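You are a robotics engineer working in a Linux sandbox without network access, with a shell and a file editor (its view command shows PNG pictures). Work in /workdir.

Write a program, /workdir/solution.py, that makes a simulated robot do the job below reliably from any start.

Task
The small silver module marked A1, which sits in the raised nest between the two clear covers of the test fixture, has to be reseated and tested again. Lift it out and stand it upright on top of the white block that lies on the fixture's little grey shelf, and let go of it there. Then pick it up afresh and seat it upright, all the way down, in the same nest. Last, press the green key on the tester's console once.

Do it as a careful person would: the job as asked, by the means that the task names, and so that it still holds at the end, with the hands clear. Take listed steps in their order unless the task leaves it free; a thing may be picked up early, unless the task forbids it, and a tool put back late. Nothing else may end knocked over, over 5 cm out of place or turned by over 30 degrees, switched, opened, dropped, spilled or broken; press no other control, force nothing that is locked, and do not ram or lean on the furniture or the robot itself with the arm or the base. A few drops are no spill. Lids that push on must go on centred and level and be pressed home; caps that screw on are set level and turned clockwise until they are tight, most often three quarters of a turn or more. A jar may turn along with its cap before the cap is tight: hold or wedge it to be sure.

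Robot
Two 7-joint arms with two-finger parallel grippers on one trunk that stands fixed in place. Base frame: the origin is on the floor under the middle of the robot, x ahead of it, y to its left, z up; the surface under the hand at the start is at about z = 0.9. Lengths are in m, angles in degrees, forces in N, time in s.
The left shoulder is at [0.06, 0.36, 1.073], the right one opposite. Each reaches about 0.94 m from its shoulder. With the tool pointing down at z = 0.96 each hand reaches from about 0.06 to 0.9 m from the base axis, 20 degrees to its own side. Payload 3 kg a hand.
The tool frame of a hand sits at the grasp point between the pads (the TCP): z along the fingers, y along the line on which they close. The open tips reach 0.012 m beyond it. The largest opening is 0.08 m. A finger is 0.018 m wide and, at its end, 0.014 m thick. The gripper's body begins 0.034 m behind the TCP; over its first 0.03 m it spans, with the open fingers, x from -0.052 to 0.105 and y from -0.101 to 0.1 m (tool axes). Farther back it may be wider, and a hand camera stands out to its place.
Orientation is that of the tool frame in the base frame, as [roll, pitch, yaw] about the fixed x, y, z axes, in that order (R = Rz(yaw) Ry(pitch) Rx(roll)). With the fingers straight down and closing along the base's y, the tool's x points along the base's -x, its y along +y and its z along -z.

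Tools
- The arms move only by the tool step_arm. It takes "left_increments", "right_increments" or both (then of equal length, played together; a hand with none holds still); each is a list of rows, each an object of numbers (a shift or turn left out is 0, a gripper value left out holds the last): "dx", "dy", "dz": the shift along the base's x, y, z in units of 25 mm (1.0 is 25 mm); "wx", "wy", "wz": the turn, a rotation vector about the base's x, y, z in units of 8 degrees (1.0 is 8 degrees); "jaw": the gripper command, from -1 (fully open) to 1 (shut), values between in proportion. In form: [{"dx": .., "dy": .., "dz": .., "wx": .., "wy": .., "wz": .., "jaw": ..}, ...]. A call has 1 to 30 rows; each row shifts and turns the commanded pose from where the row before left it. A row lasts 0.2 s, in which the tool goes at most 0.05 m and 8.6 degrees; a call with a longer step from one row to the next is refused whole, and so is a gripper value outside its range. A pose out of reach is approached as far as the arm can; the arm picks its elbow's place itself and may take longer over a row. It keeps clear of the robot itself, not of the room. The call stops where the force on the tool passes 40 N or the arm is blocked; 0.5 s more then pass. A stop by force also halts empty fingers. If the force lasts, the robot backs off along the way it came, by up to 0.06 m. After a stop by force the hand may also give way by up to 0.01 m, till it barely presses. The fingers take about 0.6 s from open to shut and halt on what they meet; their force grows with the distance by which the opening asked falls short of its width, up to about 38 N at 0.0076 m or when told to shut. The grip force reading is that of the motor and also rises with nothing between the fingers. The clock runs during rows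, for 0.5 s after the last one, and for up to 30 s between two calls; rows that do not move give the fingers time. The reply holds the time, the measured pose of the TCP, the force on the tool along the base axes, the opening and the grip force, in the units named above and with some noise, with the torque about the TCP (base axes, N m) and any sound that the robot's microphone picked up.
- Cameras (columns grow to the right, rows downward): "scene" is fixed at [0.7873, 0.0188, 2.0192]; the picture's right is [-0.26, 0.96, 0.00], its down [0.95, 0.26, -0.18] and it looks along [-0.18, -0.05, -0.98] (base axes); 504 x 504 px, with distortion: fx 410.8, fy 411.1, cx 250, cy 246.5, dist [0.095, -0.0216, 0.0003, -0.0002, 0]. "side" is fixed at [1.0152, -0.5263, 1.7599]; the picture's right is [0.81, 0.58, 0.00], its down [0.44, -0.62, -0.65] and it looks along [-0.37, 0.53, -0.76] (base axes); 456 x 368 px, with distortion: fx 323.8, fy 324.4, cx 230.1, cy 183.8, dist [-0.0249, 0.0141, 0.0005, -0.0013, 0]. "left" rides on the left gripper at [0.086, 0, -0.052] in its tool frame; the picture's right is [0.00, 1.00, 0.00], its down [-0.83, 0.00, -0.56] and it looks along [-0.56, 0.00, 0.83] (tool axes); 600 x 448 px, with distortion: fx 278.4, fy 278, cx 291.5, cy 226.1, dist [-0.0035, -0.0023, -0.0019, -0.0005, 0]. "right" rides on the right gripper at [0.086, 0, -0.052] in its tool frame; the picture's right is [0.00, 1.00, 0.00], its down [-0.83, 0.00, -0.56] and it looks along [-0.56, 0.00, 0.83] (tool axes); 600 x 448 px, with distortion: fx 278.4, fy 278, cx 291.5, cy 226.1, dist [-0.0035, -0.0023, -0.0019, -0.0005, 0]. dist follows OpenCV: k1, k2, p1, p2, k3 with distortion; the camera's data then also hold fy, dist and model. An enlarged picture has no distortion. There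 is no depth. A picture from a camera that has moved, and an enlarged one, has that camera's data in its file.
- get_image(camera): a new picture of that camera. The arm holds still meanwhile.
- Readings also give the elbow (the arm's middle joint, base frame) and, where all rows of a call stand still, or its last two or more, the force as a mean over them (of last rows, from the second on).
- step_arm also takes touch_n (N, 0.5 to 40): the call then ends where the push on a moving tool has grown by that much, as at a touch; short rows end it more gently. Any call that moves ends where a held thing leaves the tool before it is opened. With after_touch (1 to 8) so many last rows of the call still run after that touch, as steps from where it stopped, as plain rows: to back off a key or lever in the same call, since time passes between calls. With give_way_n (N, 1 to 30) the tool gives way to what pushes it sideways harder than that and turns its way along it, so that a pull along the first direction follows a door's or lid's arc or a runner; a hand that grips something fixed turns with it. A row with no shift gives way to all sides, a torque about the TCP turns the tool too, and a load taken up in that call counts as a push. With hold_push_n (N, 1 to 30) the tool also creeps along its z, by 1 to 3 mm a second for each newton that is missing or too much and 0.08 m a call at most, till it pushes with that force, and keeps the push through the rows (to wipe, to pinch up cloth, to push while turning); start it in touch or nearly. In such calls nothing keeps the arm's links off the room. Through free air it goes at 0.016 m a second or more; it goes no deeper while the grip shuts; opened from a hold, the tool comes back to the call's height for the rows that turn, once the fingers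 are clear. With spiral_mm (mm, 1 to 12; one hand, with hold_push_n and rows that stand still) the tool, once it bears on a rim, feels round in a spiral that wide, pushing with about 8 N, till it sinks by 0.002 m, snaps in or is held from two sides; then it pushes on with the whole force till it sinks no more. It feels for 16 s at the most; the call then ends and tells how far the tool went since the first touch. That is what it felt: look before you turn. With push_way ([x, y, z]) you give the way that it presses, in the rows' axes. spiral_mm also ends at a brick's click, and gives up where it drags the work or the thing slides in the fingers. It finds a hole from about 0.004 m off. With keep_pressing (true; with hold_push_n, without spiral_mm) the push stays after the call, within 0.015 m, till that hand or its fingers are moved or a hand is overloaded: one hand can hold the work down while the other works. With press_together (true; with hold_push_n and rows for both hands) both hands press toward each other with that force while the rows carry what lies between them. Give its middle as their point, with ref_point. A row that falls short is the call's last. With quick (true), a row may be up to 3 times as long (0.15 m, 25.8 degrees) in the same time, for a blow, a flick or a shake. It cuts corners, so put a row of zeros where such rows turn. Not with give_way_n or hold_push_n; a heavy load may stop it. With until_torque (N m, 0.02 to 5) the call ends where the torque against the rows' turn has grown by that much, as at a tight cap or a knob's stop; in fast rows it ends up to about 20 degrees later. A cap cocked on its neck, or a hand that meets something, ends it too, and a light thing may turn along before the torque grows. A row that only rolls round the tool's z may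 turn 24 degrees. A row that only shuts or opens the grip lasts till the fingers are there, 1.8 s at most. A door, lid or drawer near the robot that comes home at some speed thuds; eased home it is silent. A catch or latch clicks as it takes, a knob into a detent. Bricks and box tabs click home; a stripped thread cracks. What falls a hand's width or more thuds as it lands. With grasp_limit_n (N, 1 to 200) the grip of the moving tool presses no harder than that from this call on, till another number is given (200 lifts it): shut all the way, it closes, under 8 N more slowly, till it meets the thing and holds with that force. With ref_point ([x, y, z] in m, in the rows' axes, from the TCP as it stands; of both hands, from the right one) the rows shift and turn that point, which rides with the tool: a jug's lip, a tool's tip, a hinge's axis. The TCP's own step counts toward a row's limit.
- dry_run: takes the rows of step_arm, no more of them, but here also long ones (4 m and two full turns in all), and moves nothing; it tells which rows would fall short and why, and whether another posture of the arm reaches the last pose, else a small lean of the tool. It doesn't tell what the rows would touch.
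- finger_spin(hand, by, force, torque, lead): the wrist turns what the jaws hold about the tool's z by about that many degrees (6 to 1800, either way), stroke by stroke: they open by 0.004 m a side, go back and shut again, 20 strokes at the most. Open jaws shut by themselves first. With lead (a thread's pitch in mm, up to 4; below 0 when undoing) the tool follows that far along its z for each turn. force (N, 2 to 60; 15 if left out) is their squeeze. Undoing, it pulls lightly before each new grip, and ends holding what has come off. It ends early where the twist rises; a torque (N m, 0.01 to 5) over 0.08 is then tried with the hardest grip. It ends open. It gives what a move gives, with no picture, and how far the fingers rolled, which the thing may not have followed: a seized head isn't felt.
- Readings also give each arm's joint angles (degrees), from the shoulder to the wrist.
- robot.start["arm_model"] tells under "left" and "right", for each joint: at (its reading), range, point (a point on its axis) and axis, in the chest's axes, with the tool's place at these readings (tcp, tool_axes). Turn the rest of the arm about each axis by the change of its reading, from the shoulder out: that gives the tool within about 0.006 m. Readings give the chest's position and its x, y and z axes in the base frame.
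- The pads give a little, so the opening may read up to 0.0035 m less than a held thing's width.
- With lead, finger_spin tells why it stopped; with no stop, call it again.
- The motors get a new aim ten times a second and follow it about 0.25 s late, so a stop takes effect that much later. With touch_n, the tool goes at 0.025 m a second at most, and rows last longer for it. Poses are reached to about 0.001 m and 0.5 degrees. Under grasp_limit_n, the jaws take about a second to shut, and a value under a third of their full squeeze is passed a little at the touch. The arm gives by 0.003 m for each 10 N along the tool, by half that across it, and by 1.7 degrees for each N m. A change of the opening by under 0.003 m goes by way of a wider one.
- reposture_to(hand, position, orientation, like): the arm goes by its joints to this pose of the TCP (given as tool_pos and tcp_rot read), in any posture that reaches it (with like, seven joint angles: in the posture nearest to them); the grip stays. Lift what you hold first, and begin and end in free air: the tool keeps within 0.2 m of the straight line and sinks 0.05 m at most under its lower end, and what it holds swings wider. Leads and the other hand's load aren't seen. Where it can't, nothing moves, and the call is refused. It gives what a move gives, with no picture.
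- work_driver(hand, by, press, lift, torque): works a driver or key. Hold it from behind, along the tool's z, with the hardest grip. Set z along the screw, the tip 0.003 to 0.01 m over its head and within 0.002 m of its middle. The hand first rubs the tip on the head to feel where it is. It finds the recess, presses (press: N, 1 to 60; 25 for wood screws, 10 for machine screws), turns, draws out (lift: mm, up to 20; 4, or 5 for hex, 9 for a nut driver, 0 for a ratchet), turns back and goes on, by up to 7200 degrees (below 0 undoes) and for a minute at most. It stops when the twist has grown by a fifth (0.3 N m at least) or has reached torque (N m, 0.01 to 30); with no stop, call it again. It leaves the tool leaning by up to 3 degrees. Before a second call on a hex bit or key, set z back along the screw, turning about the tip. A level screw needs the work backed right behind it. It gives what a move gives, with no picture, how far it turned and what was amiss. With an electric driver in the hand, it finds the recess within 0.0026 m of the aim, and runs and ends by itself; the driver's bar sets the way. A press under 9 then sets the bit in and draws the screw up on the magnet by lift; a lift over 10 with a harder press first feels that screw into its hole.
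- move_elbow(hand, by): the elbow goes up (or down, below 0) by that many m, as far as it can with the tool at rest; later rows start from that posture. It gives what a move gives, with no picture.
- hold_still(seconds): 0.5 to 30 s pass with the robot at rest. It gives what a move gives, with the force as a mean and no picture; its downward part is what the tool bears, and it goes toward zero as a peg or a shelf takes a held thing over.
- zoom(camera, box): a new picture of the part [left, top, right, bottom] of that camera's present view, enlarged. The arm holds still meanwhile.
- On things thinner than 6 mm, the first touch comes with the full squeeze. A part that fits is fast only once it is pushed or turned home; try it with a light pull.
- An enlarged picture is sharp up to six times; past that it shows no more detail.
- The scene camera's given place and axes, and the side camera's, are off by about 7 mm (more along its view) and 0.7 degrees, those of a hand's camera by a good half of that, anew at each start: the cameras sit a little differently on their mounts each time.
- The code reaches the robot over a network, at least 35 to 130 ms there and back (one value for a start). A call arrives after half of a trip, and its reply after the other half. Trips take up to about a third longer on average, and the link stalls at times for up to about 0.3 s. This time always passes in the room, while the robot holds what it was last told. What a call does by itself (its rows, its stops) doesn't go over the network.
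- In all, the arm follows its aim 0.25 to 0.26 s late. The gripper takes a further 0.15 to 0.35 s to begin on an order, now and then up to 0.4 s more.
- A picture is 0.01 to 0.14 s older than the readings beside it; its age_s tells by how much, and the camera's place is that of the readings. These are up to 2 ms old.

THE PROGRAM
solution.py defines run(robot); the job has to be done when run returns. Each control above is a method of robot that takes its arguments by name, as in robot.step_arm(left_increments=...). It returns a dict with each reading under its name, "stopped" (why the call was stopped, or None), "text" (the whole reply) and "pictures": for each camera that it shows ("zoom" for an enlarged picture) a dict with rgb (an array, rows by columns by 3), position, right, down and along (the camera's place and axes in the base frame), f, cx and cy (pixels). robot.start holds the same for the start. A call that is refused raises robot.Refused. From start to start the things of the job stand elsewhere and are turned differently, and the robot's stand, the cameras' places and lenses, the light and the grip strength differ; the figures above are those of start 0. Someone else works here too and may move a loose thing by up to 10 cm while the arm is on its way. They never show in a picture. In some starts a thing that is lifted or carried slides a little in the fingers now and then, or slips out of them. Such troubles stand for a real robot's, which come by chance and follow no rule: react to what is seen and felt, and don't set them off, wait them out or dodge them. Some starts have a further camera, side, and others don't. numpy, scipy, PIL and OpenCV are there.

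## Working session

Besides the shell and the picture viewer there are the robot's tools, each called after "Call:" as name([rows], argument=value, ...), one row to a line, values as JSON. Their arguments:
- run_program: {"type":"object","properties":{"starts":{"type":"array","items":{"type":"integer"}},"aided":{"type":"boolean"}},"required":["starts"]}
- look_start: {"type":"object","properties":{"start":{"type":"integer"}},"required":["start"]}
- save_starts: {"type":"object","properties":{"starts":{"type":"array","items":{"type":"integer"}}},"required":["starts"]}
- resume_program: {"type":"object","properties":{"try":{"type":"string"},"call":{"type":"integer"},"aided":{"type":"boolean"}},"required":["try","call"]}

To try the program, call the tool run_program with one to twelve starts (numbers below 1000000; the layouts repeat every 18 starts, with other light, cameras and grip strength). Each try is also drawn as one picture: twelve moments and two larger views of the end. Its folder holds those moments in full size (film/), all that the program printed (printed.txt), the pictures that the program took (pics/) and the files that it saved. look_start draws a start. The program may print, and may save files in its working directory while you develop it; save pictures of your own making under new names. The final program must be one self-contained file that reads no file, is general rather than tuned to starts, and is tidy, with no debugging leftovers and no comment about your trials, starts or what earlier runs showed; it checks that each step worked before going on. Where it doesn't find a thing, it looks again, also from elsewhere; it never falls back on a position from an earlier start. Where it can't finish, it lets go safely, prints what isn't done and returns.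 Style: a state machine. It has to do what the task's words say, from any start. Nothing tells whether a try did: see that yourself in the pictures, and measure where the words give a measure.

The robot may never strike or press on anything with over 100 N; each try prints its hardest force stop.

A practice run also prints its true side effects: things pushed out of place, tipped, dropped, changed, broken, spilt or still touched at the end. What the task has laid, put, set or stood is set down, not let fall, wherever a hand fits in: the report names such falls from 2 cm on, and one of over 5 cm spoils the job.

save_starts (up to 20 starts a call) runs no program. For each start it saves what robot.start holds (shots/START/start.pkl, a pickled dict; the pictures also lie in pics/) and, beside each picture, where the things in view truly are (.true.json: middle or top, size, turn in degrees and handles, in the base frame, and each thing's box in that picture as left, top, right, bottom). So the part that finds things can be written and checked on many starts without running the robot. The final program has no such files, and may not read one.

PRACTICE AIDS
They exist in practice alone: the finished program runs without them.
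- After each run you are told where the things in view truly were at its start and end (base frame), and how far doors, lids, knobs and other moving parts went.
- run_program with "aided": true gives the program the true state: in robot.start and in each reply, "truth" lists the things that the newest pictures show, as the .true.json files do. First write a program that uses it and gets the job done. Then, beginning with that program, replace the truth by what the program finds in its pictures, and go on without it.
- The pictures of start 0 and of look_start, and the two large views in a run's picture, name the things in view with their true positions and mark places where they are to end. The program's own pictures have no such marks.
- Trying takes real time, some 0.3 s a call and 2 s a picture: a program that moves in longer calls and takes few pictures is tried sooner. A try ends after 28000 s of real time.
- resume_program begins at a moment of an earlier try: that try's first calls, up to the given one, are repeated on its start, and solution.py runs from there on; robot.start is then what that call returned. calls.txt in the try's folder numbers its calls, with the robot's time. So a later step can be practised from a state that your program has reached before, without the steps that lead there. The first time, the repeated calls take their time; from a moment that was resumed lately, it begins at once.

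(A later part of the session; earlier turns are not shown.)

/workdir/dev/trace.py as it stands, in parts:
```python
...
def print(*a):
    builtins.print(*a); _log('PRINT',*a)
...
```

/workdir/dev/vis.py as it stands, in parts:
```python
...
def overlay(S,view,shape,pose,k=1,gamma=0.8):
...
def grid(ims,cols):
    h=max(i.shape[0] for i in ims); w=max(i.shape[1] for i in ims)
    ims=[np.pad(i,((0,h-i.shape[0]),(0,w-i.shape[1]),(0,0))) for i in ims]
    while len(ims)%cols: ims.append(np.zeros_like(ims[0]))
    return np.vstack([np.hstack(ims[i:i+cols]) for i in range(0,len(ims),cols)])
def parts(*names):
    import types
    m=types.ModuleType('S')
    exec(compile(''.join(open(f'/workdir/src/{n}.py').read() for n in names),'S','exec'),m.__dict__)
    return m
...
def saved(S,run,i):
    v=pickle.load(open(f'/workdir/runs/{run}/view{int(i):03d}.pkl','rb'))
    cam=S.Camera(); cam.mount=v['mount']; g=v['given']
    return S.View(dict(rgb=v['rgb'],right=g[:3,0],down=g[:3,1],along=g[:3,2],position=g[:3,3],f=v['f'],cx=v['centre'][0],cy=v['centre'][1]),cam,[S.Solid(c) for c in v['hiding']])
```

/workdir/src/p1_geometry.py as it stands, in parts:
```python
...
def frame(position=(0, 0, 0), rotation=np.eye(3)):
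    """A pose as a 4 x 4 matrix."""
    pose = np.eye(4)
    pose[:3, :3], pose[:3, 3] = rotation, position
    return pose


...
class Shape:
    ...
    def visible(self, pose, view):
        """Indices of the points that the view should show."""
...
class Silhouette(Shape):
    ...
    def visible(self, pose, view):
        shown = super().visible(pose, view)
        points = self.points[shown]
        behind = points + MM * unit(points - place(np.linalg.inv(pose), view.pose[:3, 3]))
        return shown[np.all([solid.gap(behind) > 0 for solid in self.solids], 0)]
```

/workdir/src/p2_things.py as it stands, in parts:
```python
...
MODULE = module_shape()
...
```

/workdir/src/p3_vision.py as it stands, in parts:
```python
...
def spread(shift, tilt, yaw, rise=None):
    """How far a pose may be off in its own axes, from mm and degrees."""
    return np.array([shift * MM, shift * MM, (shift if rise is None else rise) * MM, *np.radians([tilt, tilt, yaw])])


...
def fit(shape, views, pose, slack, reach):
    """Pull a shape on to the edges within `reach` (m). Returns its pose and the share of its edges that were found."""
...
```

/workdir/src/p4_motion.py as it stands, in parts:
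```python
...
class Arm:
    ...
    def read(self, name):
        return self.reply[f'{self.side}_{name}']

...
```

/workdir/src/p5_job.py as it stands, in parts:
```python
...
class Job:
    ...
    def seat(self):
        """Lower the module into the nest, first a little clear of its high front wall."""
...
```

Call:
run_program(starts=[2109,2110,2111,2112,2113,2114,2115,2116,2117,2118,2119,2120])

```text
start 2109: the program ran to its end; ended at 129 s after 74 calls; force stops 0; side effects: none; picture: runs/023_start2109/film.png
truly, at the start (base frame, m): small silver module middle [0.848, -0.329, 0.96], turned 90.0 degrees; white setting block middle [0.649, -0.179, 0.964], turned 90.0 degrees; green test key middle [0.792, 0.315, 0.963], slid to -0.0 (shut 0.0, open 0.004); small silver module middle [0.648, 0.218, 0.918], turned 87.0 degrees; small silver module middle [0.648, 0.273, 0.918], turned 89.0 degrees; small silver module middle [0.648, 0.328, 0.918], turned 91.0 degrees; small silver module middle [0.708, 0.218, 0.918], turned 88.0 degrees; small silver module middle [0.708, 0.273, 0.918], turned 90.0 degrees; black module tray middle [0.678, 0.3, 0.906], turned 90.0 degrees; small silver module middle [0.648, 0.383, 0.918], turned 93.0 degrees; yellow insulation key middle [0.792, 0.211, 0.963], slid to -0.0 (shut 0.0, open 0.004); white reset key middle [0.792, 0.159, 0.963], slid to -0.0 (shut 0.0, open 0.004); red emergency stop middle [0.797, 0.094, 0.986], slid to 0.0 (shut 0.0, open 0.008); blue program key middle [0.792, 0.263, 0.963], slid to -0.0 (shut 0.0, open 0.004); small silver module middle [0.708, 0.328, 0.918], turned 92.0 degrees; right clamp lever middle [0.765, -0.08, 0.957], turned to -0.0 degrees (shut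 0.0, open 59.0)
truly, at the end (base frame, m): small silver module middle [0.847, -0.328, 0.96], turned 90.0 degrees; white setting block middle [0.649, -0.179, 0.964], turned 90.0 degrees; green test key middle [0.792, 0.315, 0.963], slid to -0.0 (shut 0.0, open 0.004); small silver module middle [0.648, 0.383, 0.918], turned 93.0 degrees; small silver module middle [0.648, 0.328, 0.918], turned 91.0 degrees; small silver module middle [0.648, 0.273, 0.918], turned 89.0 degrees; small silver module middle [0.708, 0.328, 0.918], turned 92.0 degrees; black module tray middle [0.678, 0.3, 0.906], turned 90.0 degrees; green circuit board middle [0.649, 0.481, 0.91], turned 93.0 degrees; small silver module middle [0.648, 0.218, 0.918], turned 87.0 degrees; small silver module middle [0.708, 0.273, 0.918], turned 90.0 degrees; blue program key middle [0.792, 0.263, 0.963], slid to -0.0 (shut 0.0, open 0.004); small silver module middle [0.708, 0.218, 0.918], turned 88.0 degrees; yellow insulation key middle [0.792, 0.211, 0.963], slid to -0.0 (shut 0.0, open 0.004); green circuit board middle [0.649, 0.555, 0.91], turned 94.0 degrees; blue board tray middle [0.678, 0.555, 0.904], turned 90.0 degrees
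truly, parts that move: green test key slides from 0 (shut) to 4 (open) mm: -0 at the start, -0 to 4 on the way, -0 at the end; yellow insulation key slides from 0 (shut) to 4 (open) mm: -0 at the start, -0 to -0 on the way, -0 at the end; white reset key slides from 0 (shut) to 4 (open) mm: -0 at the start, -0 to -0 on the way, -0 at the end; red emergency stop slides from 0 (shut) to 8 (open) mm: 0 at the start, 0 to 0 on the way, 0 at the end; blue program key slides from 0 (shut) to 4 (open) mm: -0 at the start, -0 to -0 on the way, -0 at the end; right clamp lever turns from 0 (shut) to 59 (open) degrees: -0 at the start, -0 to -0 on the way, -0 at the end; programming cover turns from 0 (shut) to 100 (open) degrees: -0 at the start, -0 to -0 on the way, -0 at the end; insulation test cover turns from 0 (shut) to 100 (open) degrees: -0 at the start, -0 to -0 on the way, -0 at the end
The module is reseated and the green key pressed.

start 2110: the program ran to its end; ended at 137 s after 77 calls; force stops 0; side effects: none; picture: runs/023_start2110/film.png
truly, at the start (base frame, m): small silver module middle [0.848, -0.329, 0.96], turned 90.0 degrees; white setting block middle [0.649, -0.18, 0.964], turned 90.0 degrees; green test key middle [0.792, 0.315, 0.963], slid to -0.0 (shut 0.0, open 0.004); right clamp lever middle [0.765, -0.08, 0.957], turned to -0.0 degrees (shut 0.0, open 59.0); small silver module middle [0.605, 0.242, 0.918], turned 87.0 degrees; right clamp bar middle [0.765, -0.104, 0.917], turned to -1.0 degrees (shut -3.0, open 90.0)
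truly, at the end (base frame, m): small silver module middle [0.847, -0.33, 0.96], turned 90.0 degrees; white setting block middle [0.649, -0.18, 0.964], turned 90.0 degrees; green test key middle [0.792, 0.315, 0.963], slid to -0.0 (shut 0.0, open 0.004); small silver module middle [0.605, 0.352, 0.918], turned 91.0 degrees; small silver module middle [0.605, 0.407, 0.918], turned 93.0 degrees; small silver module middle [0.605, 0.297, 0.918], turned 89.0 degrees; small silver module middle [0.665, 0.352, 0.918], turned 92.0 degrees; small silver module middle [0.605, 0.242, 0.918], turned 87.0 degrees; small silver module middle [0.665, 0.297, 0.918], turned 90.0 degrees; black module tray middle [0.635, 0.325, 0.906], turned 90.0 degrees; small silver module middle [0.665, 0.242, 0.918], turned 88.0 degrees; green circuit board middle [0.606, 0.506, 0.91], turned 93.0 degrees; blue program key middle [0.792, 0.263, 0.963], slid to -0.0 (shut 0.0, open 0.004); yellow insulation key middle [0.792, 0.211, 0.963], slid to -0.0 (shut 0.0, open 0.004); green circuit board middle [0.606, 0.58, 0.91], turned 94.0 degrees; right clamp lever middle [0.765, -0.08, 0.957], turned to -0.0 degrees (shut 0.0, open 59.0)
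truly, parts that move: green test key slides from 0 (shut) to 4 (open) mm: -0 at the start, -0 to 4 on the way, -0 at the end; right clamp lever turns from 0 (shut) to 59 (open) degrees: -0 at the start, -0 to -0 on the way, -0 at the end; right clamp bar turns from -3 (shut) to 90 (open) degrees: -1 at the start, -1 to -1 on the way, -1 at the end; blue program key slides from 0 (shut) to 4 (open) mm: -0 at the start, -0 to -0 on the way, -0 at the end; yellow insulation key slides from 0 (shut) to 4 (open) mm: -0 at the start, -0 to -0 on the way, -0 at the end; programming cover turns from 0 (shut) to 100 (open) degrees: -0 at the start, -0 to -0 on the way, -0 at the end; insulation test cover turns from 0 (shut) to 100 (open) degrees: -0 at the start, -0 to -0 on the way, -0 at the end; test probe slides from 0 (shut) to 12 (open) mm: -0 at the start, -0 to -0 on the way, -0 at the end
The module is reseated and the green key pressed.

start 2111: the program ran to its end; ended at 121 s after 70 calls; force stops 0; side effects: none; picture: runs/023_start2111/film.png
truly, at the start (base frame, m): small silver module middle [0.898, -0.329, 0.96], turned 90.0 degrees; white setting block middle [0.698, -0.171, 0.964], turned 3.0 degrees; green test key middle [0.842, 0.315, 0.963], slid to -0.0 (shut 0.0, open 0.004); small silver module middle [0.681, 0.217, 0.918], turned 87.0 degrees; small silver module middle [0.681, 0.272, 0.918], turned 89.0 degrees; small silver module middle [0.681, 0.327, 0.918], turned 91.0 degrees; small silver module middle [0.681, 0.382, 0.918], turned 93.0 degrees; small silver module middle [0.741, 0.217, 0.918], turned 88.0 degrees; black module tray middle [0.711, 0.3, 0.906], turned 90.0 degrees; small silver module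 middle [0.741, 0.272, 0.918], turned 90.0 degrees; small silver module middle [0.741, 0.327, 0.918], turned 92.0 degrees; blue program key middle [0.842, 0.263, 0.963], slid to -0.0 (shut 0.0, open 0.004); yellow insulation key middle [0.842, 0.211, 0.963], slid to -0.0 (shut 0.0, open 0.004); white reset key middle [0.842, 0.159, 0.963], slid to -0.0 (shut 0.0, open 0.004); red emergency stop middle [0.847, 0.094, 0.986], slid to 0.0 (shut 0.0, open 0.008); green circuit board middle [0.682, 0.481, 0.91], turned 93.0 degrees
truly, at the end (base frame, m): small silver module middle [0.897, -0.329, 0.96], turned 90.0 degrees; white setting block middle [0.698, -0.171, 0.964], turned 3.0 degrees; green test key middle [0.842, 0.315, 0.963], slid to -0.0 (shut 0.0, open 0.004); small silver module middle [0.681, 0.382, 0.918], turned 93.0 degrees; small silver module middle [0.681, 0.327, 0.918], turned 91.0 degrees; small silver module middle [0.681, 0.272, 0.918], turned 89.0 degrees; small silver module middle [0.741, 0.327, 0.918], turned 92.0 degrees; small silver module middle [0.681, 0.217, 0.918], turned 87.0 degrees; green circuit board middle [0.682, 0.481, 0.91], turned 93.0 degrees; black module tray middle [0.711, 0.3, 0.906], turned 90.0 degrees; small silver module middle [0.741, 0.272, 0.918], turned 90.0 degrees; small silver module middle [0.741, 0.217, 0.918], turned 88.0 degrees; green circuit board middle [0.682, 0.555, 0.91], turned 94.0 degrees; blue program key middle [0.842, 0.263, 0.963], slid to -0.0 (shut 0.0, open 0.004); blue board tray middle [0.711, 0.555, 0.904], turned 90.0 degrees; yellow insulation key middle [0.842, 0.211, 0.963], slid to -0.0 (shut 0.0, open 0.004)
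truly, parts that move: green test key slides from 0 (shut) to 4 (open) mm: -0 at the start, -0 to 4 on the way, -0 at the end; blue program key slides from 0 (shut) to 4 (open) mm: -0 at the start, -0 to -0 on the way, -0 at the end; yellow insulation key slides from 0 (shut) to 4 (open) mm: -0 at the start, -0 to -0 on the way, -0 at the end; white reset key slides from 0 (shut) to 4 (open) mm: -0 at the start, -0 to -0 on the way, -0 at the end; red emergency stop slides from 0 (shut) to 8 (open) mm: 0 at the start, 0 to 0 on the way, 0 at the end; programming cover turns from 0 (shut) to 100 (open) degrees: -0 at the start, -0 to -0 on the way, -0 at the end; insulation test cover turns from 0 (shut) to 100 (open) degrees: -0 at the start, -0 to -0 on the way, -0 at the end; test probe slides from 0 (shut) to 12 (open) mm: -0 at the start, -0 to -0 on the way, -0 at the end
The module is reseated and the green key pressed.

start 2112: the program ran to its end; ended at 126 s after 75 calls; force stops 0; side effects: none; picture: runs/023_start2112/film.png
truly, at the start (base frame, m): small silver module middle [0.848, -0.329, 0.96], turned 90.0 degrees; white setting block middle [0.649, -0.18, 0.964], turned 90.0 degrees; green test key middle [0.792, 0.315, 0.963], slid to -0.0 (shut 0.0, open 0.004); right clamp lever middle [0.765, -0.08, 0.957], turned to -0.0 degrees (shut 0.0, open 59.0); insulation test cover middle [0.835, -0.227, 0.932], turned to -0.0 degrees (shut 0.0, open 100.0); small silver module middle [0.605, 0.243, 0.918], turned 87.0 degrees; small silver module middle [0.605, 0.298, 0.918], turned 89.0 degrees; right clamp bar middle [0.765, -0.104, 0.917], turned to -1.0 degrees (shut -3.0, open 90.0); small silver module middle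 [0.605, 0.353, 0.918], turned 91.0 degrees; green earth wire middle [0.882, -0.366, 0.958]; small silver module middle [0.605, 0.408, 0.918], turned 93.0 degrees; small silver module middle [0.665, 0.243, 0.918], turned 88.0 degrees; small silver module middle [0.665, 0.298, 0.918], turned 90.0 degrees; programming cover middle [0.837, -0.432, 0.933], turned to -0.0 degrees (shut 0.0, open 100.0); black module tray middle [0.635, 0.326, 0.906], turned 90.0 degrees; small white cube middle [0.69, -0.528, 0.909], turned 94.0 degrees
truly, at the end (base frame, m): small silver module middle [0.847, -0.33, 0.96], turned 90.0 degrees; white setting block middle [0.649, -0.18, 0.964], turned 90.0 degrees; green test key middle [0.792, 0.315, 0.963], slid to -0.0 (shut 0.0, open 0.004); small silver module middle [0.605, 0.353, 0.918], turned 91.0 degrees; small silver module middle [0.605, 0.408, 0.918], turned 93.0 degrees; small silver module middle [0.605, 0.298, 0.918], turned 89.0 degrees; small silver module middle [0.665, 0.354, 0.918], turned 92.0 degrees; small silver module middle [0.605, 0.243, 0.918], turned 87.0 degrees; small silver module middle [0.665, 0.298, 0.918], turned 90.0 degrees; black module tray middle [0.635, 0.326, 0.906], turned 90.0 degrees; small silver module middle [0.665, 0.243, 0.918], turned 88.0 degrees; green circuit board middle [0.606, 0.507, 0.91], turned 93.0 degrees; right clamp lever middle [0.765, -0.08, 0.957], turned to -0.0 degrees (shut 0.0, open 59.0); blue program key middle [0.792, 0.263, 0.963], slid to -0.0 (shut 0.0, open 0.004); insulation test cover middle [0.835, -0.227, 0.932], turned to -0.0 degrees (shut 0.0, open 100.0); right clamp bar middle [0.765, -0.104, 0.917], turned to -1.0 degrees (shut -3.0, open 90.0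)
truly, parts that move: green test key slides from 0 (shut) to 4 (open) mm: -0 at the start, -0 to 4 on the way, -0 at the end; right clamp lever turns from 0 (shut) to 59 (open) degrees: -0 at the start, -0 to -0 on the way, -0 at the end; insulation test cover turns from 0 (shut) to 100 (open) degrees: -0 at the start, -0 to -0 on the way, -0 at the end; right clamp bar turns from -3 (shut) to 90 (open) degrees: -1 at the start, -1 to -1 on the way, -1 at the end; programming cover turns from 0 (shut) to 100 (open) degrees: -0 at the start, -0 to -0 on the way, -0 at the end; blue program key slides from 0 (shut) to 4 (open) mm: -0 at the start, -0 to -0 on the way, -0 at the end; test probe slides from 0 (shut) to 12 (open) mm: -0 at the start, -0 to -0 on the way, -0 at the end; left clamp bar turns from -3 (shut) to 90 (open) degrees: -1.7 at the start, -1.7 to -1.7 on the way, -1.7 at the end
The module is reseated and the green key pressed.

start 2113: the program ran to its end; ended at 191 s after 122 calls; force stops 0; side effects: none; picture: runs/023_start2113/film.png
truly, at the start (base frame, m): small silver module middle [0.848, -0.329, 0.96], turned 90.0 degrees; white setting block middle [0.65, -0.193, 0.964], turned 77.0 degrees; green test key middle [0.792, 0.315, 0.963], slid to -0.0 (shut 0.0, open 0.004); small silver module middle [0.605, 0.299, 0.918], turned 91.0 degrees; small silver module middle [0.605, 0.244, 0.918], turned 89.0 degrees; small silver module middle [0.605, 0.354, 0.918], turned 93.0 degrees; small silver module middle [0.605, 0.189, 0.918], turned 87.0 degrees; right clamp lever middle [0.765, -0.08, 0.957], turned to -0.0 degrees (shut 0.0, open 59.0); black module tray middle [0.635, 0.271, 0.906], turned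 90.0 degrees; small silver module middle [0.665, 0.299, 0.918], turned 92.0 degrees; small silver module middle [0.665, 0.244, 0.918], turned 90.0 degrees; small silver module middle [0.665, 0.189, 0.918], turned 88.0 degrees; insulation test cover middle [0.835, -0.226, 0.932], turned to -0.0 degrees (shut 0.0, open 100.0); right clamp bar middle [0.765, -0.104, 0.917], turned to -1.0 degrees (shut -3.0, open 90.0); green circuit board middle [0.606, 0.452, 0.91], turned 93.0 degrees; blue program key middle [0.792, 0.263, 0.963], slid to -0.0 (shut 0.0, open 0.004)
truly, at the end (base frame, m): small silver module middle [0.847, -0.329, 0.96], turned 90.0 degrees; white setting block middle [0.65, -0.193, 0.964], turned 77.0 degrees; green test key middle [0.792, 0.315, 0.963], slid to -0.0 (shut 0.0, open 0.004); small silver module middle [0.605, 0.354, 0.918], turned 93.0 degrees; small silver module middle [0.605, 0.299, 0.918], turned 91.0 degrees; small silver module middle [0.605, 0.244, 0.918], turned 89.0 degrees; small silver module middle [0.665, 0.299, 0.918], turned 92.0 degrees; green circuit board middle [0.606, 0.452, 0.91], turned 93.0 degrees; right clamp lever middle [0.765, -0.08, 0.957], turned to -0.0 degrees (shut 0.0, open 59.0); black module tray middle [0.635, 0.271, 0.906], turned 90.0 degrees; small silver module middle [0.665, 0.244, 0.918], turned 90.0 degrees; small silver module middle [0.605, 0.189, 0.918], turned 87.0 degrees; insulation test cover middle [0.835, -0.226, 0.932], turned to -0.0 degrees (shut 0.0, open 100.0); right clamp bar middle [0.765, -0.104, 0.917], turned to -1.0 degrees (shut -3.0, open 90.0); green circuit board middle [0.606, 0.526, 0.91], turned 94.0 degrees; blue program key middle [0.792, 0.263, 0.963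], slid to -0.0 (shut 0.0, open 0.004)
truly, parts that move: green test key slides from 0 (shut) to 4 (open) mm: -0 at the start, -0 to 4 on the way, -0 at the end; right clamp lever turns from 0 (shut) to 59 (open) degrees: -0 at the start, -0 to -0 on the way, -0 at the end; insulation test cover turns from 0 (shut) to 100 (open) degrees: -0 at the start, -0 to -0 on the way, -0 at the end; right clamp bar turns from -3 (shut) to 90 (open) degrees: -1 at the start, -1 to -1 on the way, -1 at the end; blue program key slides from 0 (shut) to 4 (open) mm: -0 at the start, -0 to -0 on the way, -0 at the end; programming cover turns from 0 (shut) to 100 (open) degrees: -0 at the start, -0 to -0 on the way, -0 at the end; test probe slides from 0 (shut) to 12 (open) mm: -0 at the start, -0 to -0 on the way, -0 at the end; left clamp bar turns from -3 (shut) to 90 (open) degrees: -1.7 at the start, -1.7 to -1.7 on the way, -1.7 at the end
The module slipped out of the fingers.
The module slipped out of the fingers.
The module is reseated and the green key pressed.

start 2114: the program ran to its end; ended at 123 s after 69 calls; force stops 0; side effects: none; picture: runs/023_start2114/film.png
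truly, at the start (base frame, m): small silver module middle [0.848, -0.329, 0.96], turned 90.0 degrees; white setting block middle [0.649, -0.179, 0.964], turned 90.0 degrees; green test key middle [0.792, 0.315, 0.963], slid to -0.0 (shut 0.0, open 0.004); small silver module middle [0.654, 0.273, 0.918], turned 89.0 degrees; small silver module middle [0.654, 0.218, 0.918], turned 87.0 degrees; small silver module middle [0.654, 0.328, 0.918], turned 91.0 degrees; right clamp lever middle [0.765, -0.08, 0.957], turned to -0.0 degrees (shut 0.0, open 59.0); small silver module middle [0.654, 0.383, 0.918], turned 93.0 degrees; black module tray middle [0.684, 0.3, 0.906], turned 90.0 degrees; small silver module middle [0.714, 0.273, 0.918], turned 90.0 degrees; small silver module middle [0.714, 0.218, 0.918], turned 88.0 degrees; right clamp bar middle [0.765, -0.104, 0.917], turned to -1.0 degrees (shut -3.0, open 90.0); small silver module middle [0.714, 0.328, 0.918], turned 92.0 degrees; blue program key middle [0.792, 0.263, 0.963], slid to -0.0 (shut 0.0, open 0.004); yellow insulation key middle [0.792, 0.211, 0.963], slid to -0.0 (shut 0.0, open 0.004); insulation test cover middle [0.835, -0.226, 0.932], turned to -0.0 degrees (shut 0.0, open 100.0)
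truly, at the end (base frame, m): small silver module middle [0.847, -0.33, 0.96], turned 90.0 degrees; white setting block middle [0.649, -0.179, 0.964], turned 90.0 degrees; green test key middle [0.792, 0.315, 0.963], slid to -0.0 (shut 0.0, open 0.004); small silver module middle [0.654, 0.383, 0.918], turned 93.0 degrees; small silver module middle [0.654, 0.328, 0.918], turned 91.0 degrees; small silver module middle [0.654, 0.273, 0.918], turned 89.0 degrees; small silver module middle [0.714, 0.328, 0.918], turned 92.0 degrees; black module tray middle [0.684, 0.3, 0.906], turned 90.0 degrees; green circuit board middle [0.655, 0.481, 0.91], turned 93.0 degrees; small silver module middle [0.654, 0.218, 0.918], turned 87.0 degrees; small silver module middle [0.714, 0.273, 0.918], turned 90.0 degrees; blue program key middle [0.792, 0.263, 0.963], slid to -0.0 (shut 0.0, open 0.004); small silver module middle [0.714, 0.218, 0.918], turned 88.0 degrees; right clamp lever middle [0.765, -0.08, 0.957], turned to -0.0 degrees (shut 0.0, open 59.0); yellow insulation key middle [0.792, 0.211, 0.963], slid to -0.0 (shut 0.0, open 0.004); green circuit board middle [0.655, 0.555, 0.91], turned 94.0 degrees
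truly, parts that move: green test key slides from 0 (shut) to 4 (open) mm: -0 at the start, -0 to 4 on the way, -0 at the end; right clamp lever turns from 0 (shut) to 59 (open) degrees: -0 at the start, -0 to -0 on the way, -0 at the end; right clamp bar turns from -3 (shut) to 90 (open) degrees: -1 at the start, -1 to -1 on the way, -1 at the end; blue program key slides from 0 (shut) to 4 (open) mm: -0 at the start, -0 to -0 on the way, -0 at the end; yellow insulation key slides from 0 (shut) to 4 (open) mm: -0 at the start, -0 to -0 on the way, -0 at the end; insulation test cover turns from 0 (shut) to 100 (open) degrees: -0 at the start, -0 to -0 on the way, -0 at the end; programming cover turns from 0 (shut) to 100 (open) degrees: -0 at the start, -0 to -0 on the way, -0 at the end; test probe slides from 0 (shut) to 12 (open) mm: -0 at the start, -0 to -0 on the way, -0 at the end
The module is reseated and the green key pressed.

start 2115: the program ran to its end; ended at 132 s after 74 calls; force stops 0; side effects: none; picture: runs/023_start2115/film.png
truly, at the start (base frame, m): small silver module middle [0.848, -0.329, 0.96], turned 90.0 degrees; white setting block middle [0.649, -0.18, 0.964], turned 90.0 degrees; green test key middle [0.792, 0.315, 0.963], slid to -0.0 (shut 0.0, open 0.004); small silver module middle [0.588, 0.217, 0.918], turned 87.0 degrees; small silver module middle [0.588, 0.272, 0.918], turned 89.0 degrees; small silver module middle [0.588, 0.327, 0.918], turned 91.0 degrees; small silver module middle [0.648, 0.217, 0.918], turned 88.0 degrees; small silver module middle [0.648, 0.272, 0.918], turned 90.0 degrees; small silver module middle [0.588, 0.382, 0.918], turned 93.0 degrees; black module tray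 middle [0.618, 0.3, 0.906], turned 90.0 degrees; small silver module middle [0.648, 0.327, 0.918], turned 92.0 degrees; blue program key middle [0.792, 0.263, 0.963], slid to -0.0 (shut 0.0, open 0.004); yellow insulation key middle [0.792, 0.211, 0.963], slid to -0.0 (shut 0.0, open 0.004); green circuit board middle [0.589, 0.481, 0.91], turned 93.0 degrees; white reset key middle [0.792, 0.159, 0.963], slid to -0.0 (shut 0.0, open 0.004)
truly, at the end (base frame, m): small silver module middle [0.847, -0.33, 0.96], turned 90.0 degrees; white setting block middle [0.649, -0.18, 0.964], turned 90.0 degrees; green test key middle [0.792, 0.315, 0.963], slid to -0.0 (shut 0.0, open 0.004); small silver module middle [0.588, 0.382, 0.918], turned 93.0 degrees; small silver module middle [0.588, 0.327, 0.918], turned 91.0 degrees; small silver module middle [0.588, 0.272, 0.918], turned 89.0 degrees; small silver module middle [0.648, 0.327, 0.918], turned 92.0 degrees; small silver module middle [0.648, 0.272, 0.918], turned 90.0 degrees; black module tray middle [0.618, 0.3, 0.906], turned 90.0 degrees; small silver module middle [0.588, 0.217, 0.918], turned 87.0 degrees; green circuit board middle [0.589, 0.481, 0.91], turned 93.0 degrees; small silver module middle [0.648, 0.217, 0.918], turned 88.0 degrees; blue program key middle [0.792, 0.263, 0.963], slid to -0.0 (shut 0.0, open 0.004); green circuit board middle [0.589, 0.555, 0.91], turned 94.0 degrees; yellow insulation key middle [0.792, 0.211, 0.963], slid to -0.0 (shut 0.0, open 0.004); blue board tray middle [0.618, 0.555, 0.904], turned 90.0 degrees
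truly, parts that move: green test key slides from 0 (shut) to 4 (open) mm: -0 at the start, -0 to 4 on the way, -0 at the end; blue program key slides from 0 (shut) to 4 (open) mm: -0 at the start, -0 to -0 on the way, -0 at the end; yellow insulation key slides from 0 (shut) to 4 (open) mm: -0 at the start, -0 to -0 on the way, -0 at the end; white reset key slides from 0 (shut) to 4 (open) mm: -0 at the start, -0 to -0 on the way, -0 at the end; insulation test cover turns from 0 (shut) to 100 (open) degrees: -0 at the start, -0 to -0 on the way, -0 at the end; programming cover turns from 0 (shut) to 100 (open) degrees: -0 at the start, -0 to -0 on the way, -0 at the end; test probe slides from 0 (shut) to 12 (open) mm: -0 at the start, -0 to -0 on the way, -0 at the end; left clamp bar turns from -3 (shut) to 90 (open) degrees: -1.7 at the start, -1.7 to -1.7 on the way, -1.7 at the end
The module is reseated and the green key pressed.

start 2116: the program ran to its end; ended at 125 s after 73 calls; force stops 0; side effects: none; picture: runs/023_start2116/film.png
truly, at the start (base frame, m): small silver module middle [0.848, -0.329, 0.96], turned 90.0 degrees; white setting block middle [0.649, -0.179, 0.964], turned 90.0 degrees; green test key middle [0.792, 0.315, 0.963], slid to -0.0 (shut 0.0, open 0.004); small silver module middle [0.642, 0.218, 0.918], turned 87.0 degrees; small silver module middle [0.642, 0.273, 0.918], turned 89.0 degrees; small silver module middle [0.642, 0.328, 0.918], turned 91.0 degrees; right clamp lever middle [0.765, -0.08, 0.957], turned to -0.0 degrees (shut 0.0, open 59.0); small silver module middle [0.702, 0.218, 0.918], turned 88.0 degrees; small silver module middle [0.702, 0.273, 0.918], turned 90.0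 degrees; black module tray middle [0.672, 0.3, 0.906], turned 90.0 degrees; small silver module middle [0.642, 0.383, 0.918], turned 93.0 degrees; small silver module middle [0.702, 0.328, 0.918], turned 92.0 degrees; yellow insulation key middle [0.792, 0.211, 0.963], slid to -0.0 (shut 0.0, open 0.004)
truly, at the end (base frame, m): small silver module middle [0.847, -0.329, 0.96], turned 90.0 degrees; white setting block middle [0.649, -0.179, 0.964], turned 90.0 degrees; green test key middle [0.792, 0.315, 0.963], slid to -0.0 (shut 0.0, open 0.004); small silver module middle [0.642, 0.383, 0.918], turned 93.0 degrees; small silver module middle [0.642, 0.328, 0.918], turned 91.0 degrees; small silver module middle [0.642, 0.273, 0.918], turned 89.0 degrees; small silver module middle [0.702, 0.328, 0.918], turned 92.0 degrees; black module tray middle [0.672, 0.3, 0.906], turned 90.0 degrees; green circuit board middle [0.643, 0.481, 0.91], turned 93.0 degrees; small silver module middle [0.642, 0.218, 0.918], turned 87.0 degrees; small silver module middle [0.702, 0.273, 0.918], turned 90.0 degrees; blue program key middle [0.792, 0.263, 0.963], slid to -0.0 (shut 0.0, open 0.004); small silver module middle [0.702, 0.218, 0.918], turned 88.0 degrees; yellow insulation key middle [0.792, 0.211, 0.963], slid to -0.0 (shut 0.0, open 0.004); green circuit board middle [0.643, 0.555, 0.91], turned 94.0 degrees; blue board tray middle [0.672, 0.555, 0.904], turned 90.0 degrees
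truly, parts that move: green test key slides from 0 (shut) to 4 (open) mm: -0 at the start, -0 to 4 on the way, -0 at the end; right clamp lever turns from 0 (shut) to 59 (open) degrees: -0 at the start, -0 to -0 on the way, -0 at the end; yellow insulation key slides from 0 (shut) to 4 (open) mm: -0 at the start, -0 to -0 on the way, -0 at the end; blue program key slides from 0 (shut) to 4 (open) mm: -0 at the start, -0 to -0 on the way, -0 at the end; insulation test cover turns from 0 (shut) to 100 (open) degrees: -0 at the start, -0 to -0 on the way, -0 at the end; programming cover turns from 0 (shut) to 100 (open) degrees: -0 at the start, -0 to -0 on the way, -0 at the end; test probe slides from 0 (shut) to 12 (open) mm: -0 at the start, -0 to -0 on the way, -0 at the end; left clamp bar turns from -3 (shut) to 90 (open) degrees: -1.7 at the start, -1.7 to -1.7 on the way, -1.7 at the end
The module is reseated and the green key pressed.

start 2117: the program ran to its end; ended at 126 s after 72 calls; force stops 0; side effects: none; picture: runs/023_start2117/film.png
truly, at the start (base frame, m): small silver module middle [0.898, -0.329, 0.96], turned 90.0 degrees; white setting block middle [0.699, -0.179, 0.964], turned 90.0 degrees; green test key middle [0.842, 0.315, 0.963], slid to -0.0 (shut 0.0, open 0.004); small silver module middle [0.655, 0.299, 0.918], turned 91.0 degrees; small silver module middle [0.655, 0.354, 0.918], turned 93.0 degrees; small silver module middle [0.655, 0.244, 0.918], turned 89.0 degrees; small silver module middle [0.715, 0.299, 0.918], turned 92.0 degrees; small silver module middle [0.715, 0.244, 0.918], turned 90.0 degrees; black module tray middle [0.685, 0.271, 0.906], turned 90.0 degrees; small silver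 module middle [0.655, 0.189, 0.918], turned 87.0 degrees; blue program key middle [0.842, 0.263, 0.963], slid to -0.0 (shut 0.0, open 0.004); small silver module middle [0.715, 0.189, 0.918], turned 88.0 degrees; yellow insulation key middle [0.842, 0.211, 0.963], slid to -0.0 (shut 0.0, open 0.004); green circuit board middle [0.656, 0.452, 0.91], turned 93.0 degrees; white reset key middle [0.842, 0.159, 0.963], slid to -0.0 (shut 0.0, open 0.004); right clamp lever middle [0.815, -0.08, 0.957], turned to -0.0 degrees (shut 0.0, open 59.0)
truly, at the end (base frame, m): small silver module middle [0.897, -0.33, 0.96], turned 90.0 degrees; white setting block middle [0.699, -0.179, 0.964], turned 90.0 degrees; green test key middle [0.842, 0.315, 0.963], slid to -0.0 (shut 0.0, open 0.004); small silver module middle [0.655, 0.354, 0.918], turned 93.0 degrees; small silver module middle [0.655, 0.299, 0.918], turned 91.0 degrees; small silver module middle [0.655, 0.244, 0.918], turned 89.0 degrees; green circuit board middle [0.656, 0.452, 0.91], turned 93.0 degrees; small silver module middle [0.715, 0.299, 0.918], turned 92.0 degrees; black module tray middle [0.685, 0.271, 0.906], turned 90.0 degrees; small silver module middle [0.655, 0.189, 0.918], turned 87.0 degrees; small silver module middle [0.715, 0.244, 0.918], turned 90.0 degrees; right clamp lever middle [0.815, -0.08, 0.957], turned to -0.0 degrees (shut 0.0, open 59.0); green circuit board middle [0.656, 0.526, 0.91], turned 94.0 degrees; blue board tray middle [0.685, 0.526, 0.904], turned 90.0 degrees; small silver module middle [0.715, 0.189, 0.918], turned 88.0 degrees; right clamp bar middle [0.815, -0.104, 0.917], turned to -1.0 degrees (shut -3.0, open 90.0)
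truly, parts that move: green test key slides from 0 (shut) to 4 (open) mm: -0 at the start, -0 to 4 on the way, -0 at the end; blue program key slides from 0 (shut) to 4 (open) mm: -0 at the start, -0 to -0 on the way, -0 at the end; yellow insulation key slides from 0 (shut) to 4 (open) mm: -0 at the start, -0 to -0 on the way, -0 at the end; white reset key slides from 0 (shut) to 4 (open) mm: -0 at the start, -0 to -0 on the way, -0 at the end; right clamp lever turns from 0 (shut) to 59 (open) degrees: -0 at the start, -0 to -0 on the way, -0 at the end; right clamp bar turns from -3 (shut) to 90 (open) degrees: -1 at the start, -1 to -1 on the way, -1 at the end; insulation test cover turns from 0 (shut) to 100 (open) degrees: -0 at the start, -0 to -0 on the way, -0 at the end; programming cover turns from 0 (shut) to 100 (open) degrees: -0 at the start, -0 to -0 on the way, -0 at the end
The module is reseated and the green key pressed.

start 2118: the program ran to its end; ended at 129 s after 73 calls; force stops 0; side effects: none; picture: runs/023_start2118/film.png
truly, at the start (base frame, m): small silver module middle [0.898, -0.329, 0.96], turned 90.0 degrees; white setting block middle [0.699, -0.179, 0.964], turned 90.0 degrees; green test key middle [0.842, 0.315, 0.963], slid to -0.0 (shut 0.0, open 0.004)
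truly, at the end (base frame, m): small silver module middle [0.897, -0.33, 0.96], turned 90.0 degrees; white setting block middle [0.699, -0.179, 0.964], turned 90.0 degrees; green test key middle [0.842, 0.315, 0.963], slid to -0.0 (shut 0.0, open 0.004); small silver module middle [0.699, 0.383, 0.918], turned 93.0 degrees; small silver module middle [0.699, 0.328, 0.918], turned 91.0 degrees; small silver module middle [0.699, 0.273, 0.918], turned 89.0 degrees; small silver module middle [0.699, 0.218, 0.918], turned 87.0 degrees; green circuit board middle [0.7, 0.481, 0.91], turned 93.0 degrees; small silver module middle [0.759, 0.328, 0.918], turned 92.0 degrees; black module tray middle [0.729, 0.3, 0.906], turned 90.0 degrees; small silver module middle [0.759, 0.273, 0.918], turned 90.0 degrees; small silver module middle [0.759, 0.218, 0.918], turned 88.0 degrees; blue program key middle [0.842, 0.263, 0.963], slid to -0.0 (shut 0.0, open 0.004); green circuit board middle [0.7, 0.555, 0.91], turned 94.0 degrees; yellow insulation key middle [0.842, 0.211, 0.963], slid to -0.0 (shut 0.0, open 0.004); blue board tray middle [0.729, 0.555, 0.904], turned 90.0 degrees
truly, parts that move: green test key slides from 0 (shut) to 4 (open) mm: -0 at the start, -0 to 4 on the way, -0 at the end; blue program key slides from 0 (shut) to 4 (open) mm: -0 at the start, -0 to -0 on the way, -0 at the end; yellow insulation key slides from 0 (shut) to 4 (open) mm: -0 at the start, -0 to -0 on the way, -0 at the end; insulation test cover turns from 0 (shut) to 100 (open) degrees: -0 at the start, -0 to -0 on the way, -0 at the end; programming cover turns from 0 (shut) to 100 (open) degrees: -0 at the start, -0 to -0 on the way, -0 at the end; test probe slides from 0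 (shut) to 12 (open) mm: -0 at the start, -0 to -0 on the way, -0 at the end; left clamp bar turns from -3 (shut) to 90 (open) degrees: -1.7 at the start, -1.7 to -1.7 on the way, -1.7 at the end; left clamp lever turns from 0 (shut) to 59 (open) degrees: -0 at the start, -0 to -0 on the way, -0 at the end
The module is reseated and the green key pressed.

start 2119: the program ran to its end; ended at 128 s after 72 calls; force stops 0; side effects: none; picture: runs/023_start2119/film.png
truly, at the start (base frame, m): small silver module middle [0.848, -0.329, 0.96], turned 90.0 degrees; white setting block middle [0.649, -0.179, 0.964], turned 90.0 degrees; green test key middle [0.792, 0.315, 0.963], slid to -0.0 (shut 0.0, open 0.004); small silver module middle [0.635, 0.273, 0.918], turned 89.0 degrees; right clamp lever middle [0.765, -0.08, 0.957], turned to -0.0 degrees (shut 0.0, open 59.0); small silver module middle [0.635, 0.218, 0.918], turned 87.0 degrees; small silver module middle [0.635, 0.328, 0.918], turned 91.0 degrees; small silver module middle [0.635, 0.383, 0.918], turned 93.0 degrees; right clamp bar middle [0.765, -0.104, 0.917], turned to -1.0 degrees (shut -3.0, open 90.0); black module tray middle [0.665, 0.3, 0.906], turned 90.0 degrees; small silver module middle [0.695, 0.273, 0.918], turned 90.0 degrees; insulation test cover middle [0.835, -0.226, 0.932], turned to -0.0 degrees (shut 0.0, open 100.0); small silver module middle [0.695, 0.218, 0.918], turned 88.0 degrees; small silver module middle [0.695, 0.328, 0.918], turned 92.0 degrees
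truly, at the end (base frame, m): small silver module middle [0.847, -0.328, 0.96], turned 90.0 degrees; white setting block middle [0.649, -0.179, 0.964], turned 90.0 degrees; green test key middle [0.792, 0.315, 0.963], slid to -0.0 (shut 0.0, open 0.004); small silver module middle [0.635, 0.383, 0.918], turned 93.0 degrees; small silver module middle [0.635, 0.328, 0.918], turned 91.0 degrees; small silver module middle [0.635, 0.273, 0.918], turned 89.0 degrees; small silver module middle [0.695, 0.328, 0.918], turned 92.0 degrees; black module tray middle [0.665, 0.3, 0.906], turned 90.0 degrees; small silver module middle [0.635, 0.218, 0.918], turned 87.0 degrees; green circuit board middle [0.636, 0.481, 0.91], turned 93.0 degrees; small silver module middle [0.695, 0.273, 0.918], turned 90.0 degrees; blue program key middle [0.792, 0.263, 0.963], slid to -0.0 (shut 0.0, open 0.004); small silver module middle [0.695, 0.218, 0.918], turned 88.0 degrees; yellow insulation key middle [0.792, 0.211, 0.963], slid to -0.0 (shut 0.0, open 0.004); green circuit board middle [0.636, 0.555, 0.91], turned 94.0 degrees; right clamp lever middle [0.765, -0.08, 0.957], turned to -0.0 degrees (shut 0.0, open 59.0)
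truly, parts that move: green test key slides from 0 (shut) to 4 (open) mm: -0 at the start, -0 to 4 on the way, -0 at the end; right clamp lever turns from 0 (shut) to 59 (open) degrees: -0 at the start, -0 to -0 on the way, -0 at the end; right clamp bar turns from -3 (shut) to 90 (open) degrees: -1 at the start, -1 to -1 on the way, -1 at the end; insulation test cover turns from 0 (shut) to 100 (open) degrees: -0 at the start, -0 to -0 on the way, -0 at the end; blue program key slides from 0 (shut) to 4 (open) mm: -0 at the start, -0 to -0 on the way, -0 at the end; yellow insulation key slides from 0 (shut) to 4 (open) mm: -0 at the start, -0 to -0 on the way, -0 at the end; programming cover turns from 0 (shut) to 100 (open) degrees: -0 at the start, -0 to -0 on the way, -0 at the end; test probe slides from 0 (shut) to 12 (open) mm: -0 at the start, -0 to -0 on the way, -0 at the end
The module is reseated and the green key pressed.

start 2120: the program ran to its end; ended at 133 s after 75 calls; force stops 0; side effects: none; picture: runs/023_start2120/film.png
truly, at the start (base frame, m): small silver module middle [0.848, -0.329, 0.96], turned 90.0 degrees; white setting block middle [0.649, -0.18, 0.964], turned 90.0 degrees; green test key middle [0.792, 0.315, 0.963], slid to -0.0 (shut 0.0, open 0.004); blue program key middle [0.792, 0.263, 0.963], slid to -0.0 (shut 0.0, open 0.004); yellow insulation key middle [0.792, 0.211, 0.963], slid to -0.0 (shut 0.0, open 0.004); small silver module middle [0.605, 0.249, 0.918], turned 89.0 degrees; small silver module middle [0.665, 0.249, 0.918], turned 90.0 degrees; small silver module middle [0.605, 0.194, 0.918], turned 87.0 degrees; small silver module middle [0.665, 0.194, 0.918], turned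 88.0 degrees; white reset key middle [0.792, 0.159, 0.963], slid to -0.0 (shut 0.0, open 0.004); small silver module middle [0.605, 0.304, 0.918], turned 91.0 degrees; small silver module middle [0.665, 0.304, 0.918], turned 92.0 degrees; red emergency stop middle [0.797, 0.094, 0.986], slid to 0.0 (shut 0.0, open 0.008); black module tray middle [0.635, 0.277, 0.906], turned 90.0 degrees; small silver module middle [0.605, 0.359, 0.918], turned 93.0 degrees; test voltage dial middle [0.858, 0.236, 0.965], turned to 45.0 degrees (shut 0.0, open 90.0)
truly, at the end (base frame, m): small silver module middle [0.847, -0.331, 0.96], turned 90.0 degrees; white setting block middle [0.649, -0.18, 0.964], turned 90.0 degrees; green test key middle [0.792, 0.315, 0.963], slid to -0.0 (shut 0.0, open 0.004); small silver module middle [0.605, 0.359, 0.918], turned 93.0 degrees; small silver module middle [0.605, 0.304, 0.918], turned 91.0 degrees; small silver module middle [0.605, 0.249, 0.918], turned 89.0 degrees; small silver module middle [0.665, 0.304, 0.918], turned 92.0 degrees; green circuit board middle [0.606, 0.458, 0.91], turned 93.0 degrees; black module tray middle [0.635, 0.277, 0.906], turned 90.0 degrees; small silver module middle [0.665, 0.249, 0.918], turned 90.0 degrees; small silver module middle [0.605, 0.194, 0.918], turned 87.0 degrees; blue program key middle [0.792, 0.263, 0.963], slid to -0.0 (shut 0.0, open 0.004); green circuit board middle [0.606, 0.532, 0.91], turned 94.0 degrees; small silver module middle [0.665, 0.194, 0.918], turned 88.0 degrees; blue board tray middle [0.635, 0.532, 0.904], turned 90.0 degrees; green circuit board middle [0.664, 0.532, 0.91], turned 91.0 degrees
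truly, parts that move: green test key slides from 0 (shut) to 4 (open) mm: -0 at the start, -0 to 4 on the way, -0 at the end; blue program key slides from 0 (shut) to 4 (open) mm: -0 at the start, -0 to -0 on the way, -0 at the end; yellow insulation key slides from 0 (shut) to 4 (open) mm: -0 at the start, -0 to -0 on the way, -0 at the end; white reset key slides from 0 (shut) to 4 (open) mm: -0 at the start, -0 to -0 on the way, -0 at the end; red emergency stop slides from 0 (shut) to 8 (open) mm: 0 at the start, 0 to 0 on the way, 0 at the end; test voltage dial turns from 0 (shut) to 90 (open) degrees: 45 at the start, 45 to 45 on the way, 45 at the end; insulation test cover turns from 0 (shut) to 100 (open) degrees: -0 at the start, -0 to -0 on the way, -0 at the end; programming cover turns from 0 (shut) to 100 (open) degrees: -0 at the start, -0 to -0 on the way, -0 at the end
The module is reseated and the green key pressed.
```

```bash
cd /workdir && cat > dev/margins.py <<'E'
import sys,re,os
num=lambda l:[float(x) for x in re.findall(r'-?\d+\.?\d*(?:e[-+]\d+)?',l)]
for d in sys.argv[1:]:
    L=open(f'{d}/log.txt').read().split('\n'); st=None; fx=[];mods=[];none=0;bl=[];seat='';key='';ins='';pr=[];fmax=0
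    for l in L:
        if l.startswith('> '): st=l.split()[1]
        if l.startswith('   search'): (fx if st=='find_fixture' else bl).append(float(l.split()[-1]))
        if l.startswith('   module'):
            if 'None' in l: none+=1
            else: mods.append(float(l.split()[-1]))
        if l.startswith('< seat'): seat=num(l.split(' at ')[1])
        if l.startswith('< find_key'): key=[round(x*1000) for x in num(l.split('s ',1)[1])]
        if l.startswith('< find_nest'): nest=num(l.split('s ',1)[1])[:6]
        if l.startswith('< inspect'): n=num(l.split('s ',1)[1]); ins=[round(a-b,1) for a,b in zip(n[:3],nest)]
        if l.startswith('PRINT') and 'reseated' not in l: pr.append(l[6:30])
        if l.startswith('   step'): fmax=max(fmax,max(abs(x) for x in num(l.split(' F ')[1].split('op')[0])))
    print(os.path.basename(d)[9:],'fx',fx,'mod',min(mods),none,'bl',min(bl),len(bl),'seat',seat[:3],'ins',ins,'key',key,'F',fmax,set(pr) or '')
E
python3 dev/margins.py runs/022_* runs/023_*
```

```text
100 fx [0.83] mod 0.79 0 bl 0.91 1 seat [0.3, -0.0, -0.4] ins [1.1, 0.6, 0.6] key [789, 316, 967] F 6.3 
101 fx [0.77] mod 0.75 0 bl 0.98 1 seat [-0.1, -0.1, 0.2] ins [-0.3, -0.5, 0.1] key [844, 315, 958] F 6.8 
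102 fx [0.77] mod 0.75 0 bl 0.98 1 seat [-0.4, -0.5, 0.1] ins [-0.6, -0.7, 0.2] key [843, 315, 963] F 5.8 
103 fx [0.75] mod 0.71 0 bl 0.99 1 seat [0.4, 0.4, 0.9] ins [0.1, 0.1, 1.0] key [792, 316, 967] F 6.2 
104 fx [0.68] mod 0.74 0 bl 0.99 1 seat [-0.1, 0.8, -0.4] ins [0.3, 1.0, -0.4] key [794, 315, 960] F 6.8 
105 fx [0.75] mod 0.72 0 bl 0.99 3 seat [0.4, -0.8, -0.4] ins [-0.1, -0.1, 1.2] key [790, 314, 968] F 4.8 {'The module slipped out o'}
106 fx [0.74] mod 0.74 0 bl 0.99 1 seat [-0.5, 0.3, -0.2] ins [-0.8, 0.7, -0.4] key [842, 314, 963] F 6.9 
107 fx [0.78] mod 0.71 0 bl 0.95 1 seat [-0.9, 0.9, -1.3] ins [-0.4, -0.2, 0.1] key [793, 367, 960] F 6.3 
108 fx [0.74] mod 0.79 1 bl 0.98 4 seat [0.7, -0.1, 0.2] ins [0.7, -1.2, 0.1] key [792, 314, 962] F 6.7 {'The module slipped out o'}
2109 fx [0.75] mod 0.73 0 bl 0.9 1 seat [-0.5, 0.6, -0.2] ins [0.1, 0.5, 0.0] key [792, 314, 963] F 7.6 
2110 fx [0.77] mod 0.77 0 bl 0.97 1 seat [0.1, -0.1, -0.9] ins [1.0, -0.8, -0.5] key [792, 316, 968] F 6.0 
2111 fx [0.8] mod 0.74 0 bl 0.95 1 seat [-0.3, 0.2, 0.6] ins [0.2, -0.3, 0.6] key [842, 315, 961] F 6.6 
2112 fx [0.82] mod 0.7 0 bl 0.91 1 seat [-0.7, 0.3, -0.2] ins [-1.1, -0.2, 0.2] key [793, 315, 967] F 5.5 
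2113 fx [0.83] mod 0.7 0 bl 0.97 3 seat [0.4, 0.5, -0.4] ins [0.5, -0.1, 0.2] key [792, 315, 959] F 6.3 {'The module slipped out o'}
2114 fx [0.8] mod 0.79 0 bl 0.99 1 seat [-0.3, 0.1, -0.3] ins [-0.1, -0.2, 0.6] key [793, 316, 960] F 6.7 
2115 fx [0.77] mod 0.68 0 bl 0.98 1 seat [-0.5, -0.3, -0.6] ins [-0.1, -0.9, -0.2] key [791, 314, 966] F 6.2 
2116 fx [0.77] mod 0.71 0 bl 0.98 1 seat [0.1, 0.4, -0.2] ins [-0.2, 1.0, 0.9] key [790, 317, 966] F 4.8 
2117 fx [0.77] mod 0.74 0 bl 0.95 1 seat [-0.1, -0.5, -0.0] ins [0.0, -0.6, 0.5] key [842, 315, 958] F 8.0 
2118 fx [0.69] mod 0.7 0 bl 0.99 1 seat [0.0, -0.0, 0.4] ins [-0.2, 0.6, 0.9] key [842, 315, 964] F 7.3 
2119 fx [0.8] mod 0.73 0 bl 0.88 1 seat [-0.4, 0.8, -0.7] ins [-0.4, 1.2, 0.0] key [792, 315, 960] F 7.1 
2120 fx [0.73] mod 0.7 0 bl 0.87 1 seat [-0.3, -0.0, -1.6] ins [-0.7, -1.4, -1.2] key [791, 316, 963] F 7.1 
```

```bash
cd /workdir && cat > dev/t26.py <<'E'
import sys; sys.path.insert(0,'/workdir/dev')
from vis import *
import re,glob,os,collections
S=parts('p0_head','p1_geometry','p2_things','p3_vision')
num=lambda l:[float(x) for x in re.findall(r'-?\d+\.?\d*(?:e[-+]\d+)?',l)]
by=collections.defaultdict(list); tilt=[]; low=[]
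for d in sorted(glob.glob('runs/02[23]_*')):
    L=open(f'{d}/log.txt').read().split('\n'); st=None; j=0; cnt=collections.Counter()
    if any('slipped' in l for l in L): continue
    for l in L:
        if l.startswith('> '): st=l.split()[1]
        if l.startswith('   picture'): k=int(l.split()[1])
        if l.startswith('   module') and 'None' not in l:
            cnt[st]+=1; n=num(l); by[st,cnt[st]].append(n[-1]); low.append((n[-1],os.path.basename(d),k,n))
            if st=='inspect': tilt.append((cnt[st],n[3:6]))
for k,v in by.items(): print(k,len(v),min(v),np.round(np.mean(v),2),np.round(np.std(v),3))
for c in (1,2): a=np.array([t for k,t in tilt if k==c]); print(c,np.abs(a).max(0),a.std(0).round(2))
low.sort(); ims=[]
for s,run,k,n in low[:6]:
    v=saved(S,run,k); p=S.frame(np.array(n[:3])/1000,S.Rotation.from_euler('xyz',n[3:6],degrees=True).as_matrix())
    p,s2=S.fit(S.MODULE,[v],p,S.spread(8,15,15),.0015)
    print(run,k,s,round(s2,2),len(S.MODULE.visible(p,v)))
    ims.append(cv2.resize(overlay(S,v,S.MODULE,p,1,.8),(460,344),interpolation=cv2.INTER_AREA))
cv2.imwrite('/tmp/v.png',grid(ims,3))
E
python3 dev/t26.py
```

```text
('find_nest', 1) 18 0.77 0.83 0.029
('find_nest', 2) 18 0.74 0.77 0.029
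('find_nest', 3) 18 0.68 0.77 0.037
('find_nest', 4) 18 0.7 0.75 0.034
('find_nest', 5) 18 0.75 0.79 0.021
('pick', 1) 18 0.73 0.79 0.026
('stand', 1) 18 0.77 0.82 0.024
('inspect', 1) 18 0.76 0.8 0.024
('pick', 2) 18 0.76 0.8 0.022
('seat', 1) 18 0.74 0.8 0.031
('inspect', 2) 18 0.7 0.77 0.035
1 [1.1 1.  1.1] [0.5  0.46 0.32]
2 [2.3 1.  0.7] [1.13 0.44 0.33]
023_start2115 3 0.68 0.69 704
023_start2112 4 0.7 0.7 754
023_start2118 13 0.7 0.71 737
023_start2120 4 0.7 0.71 671
022_start103 4 0.71 0.76 730
022_start107 3 0.71 0.72 710
```

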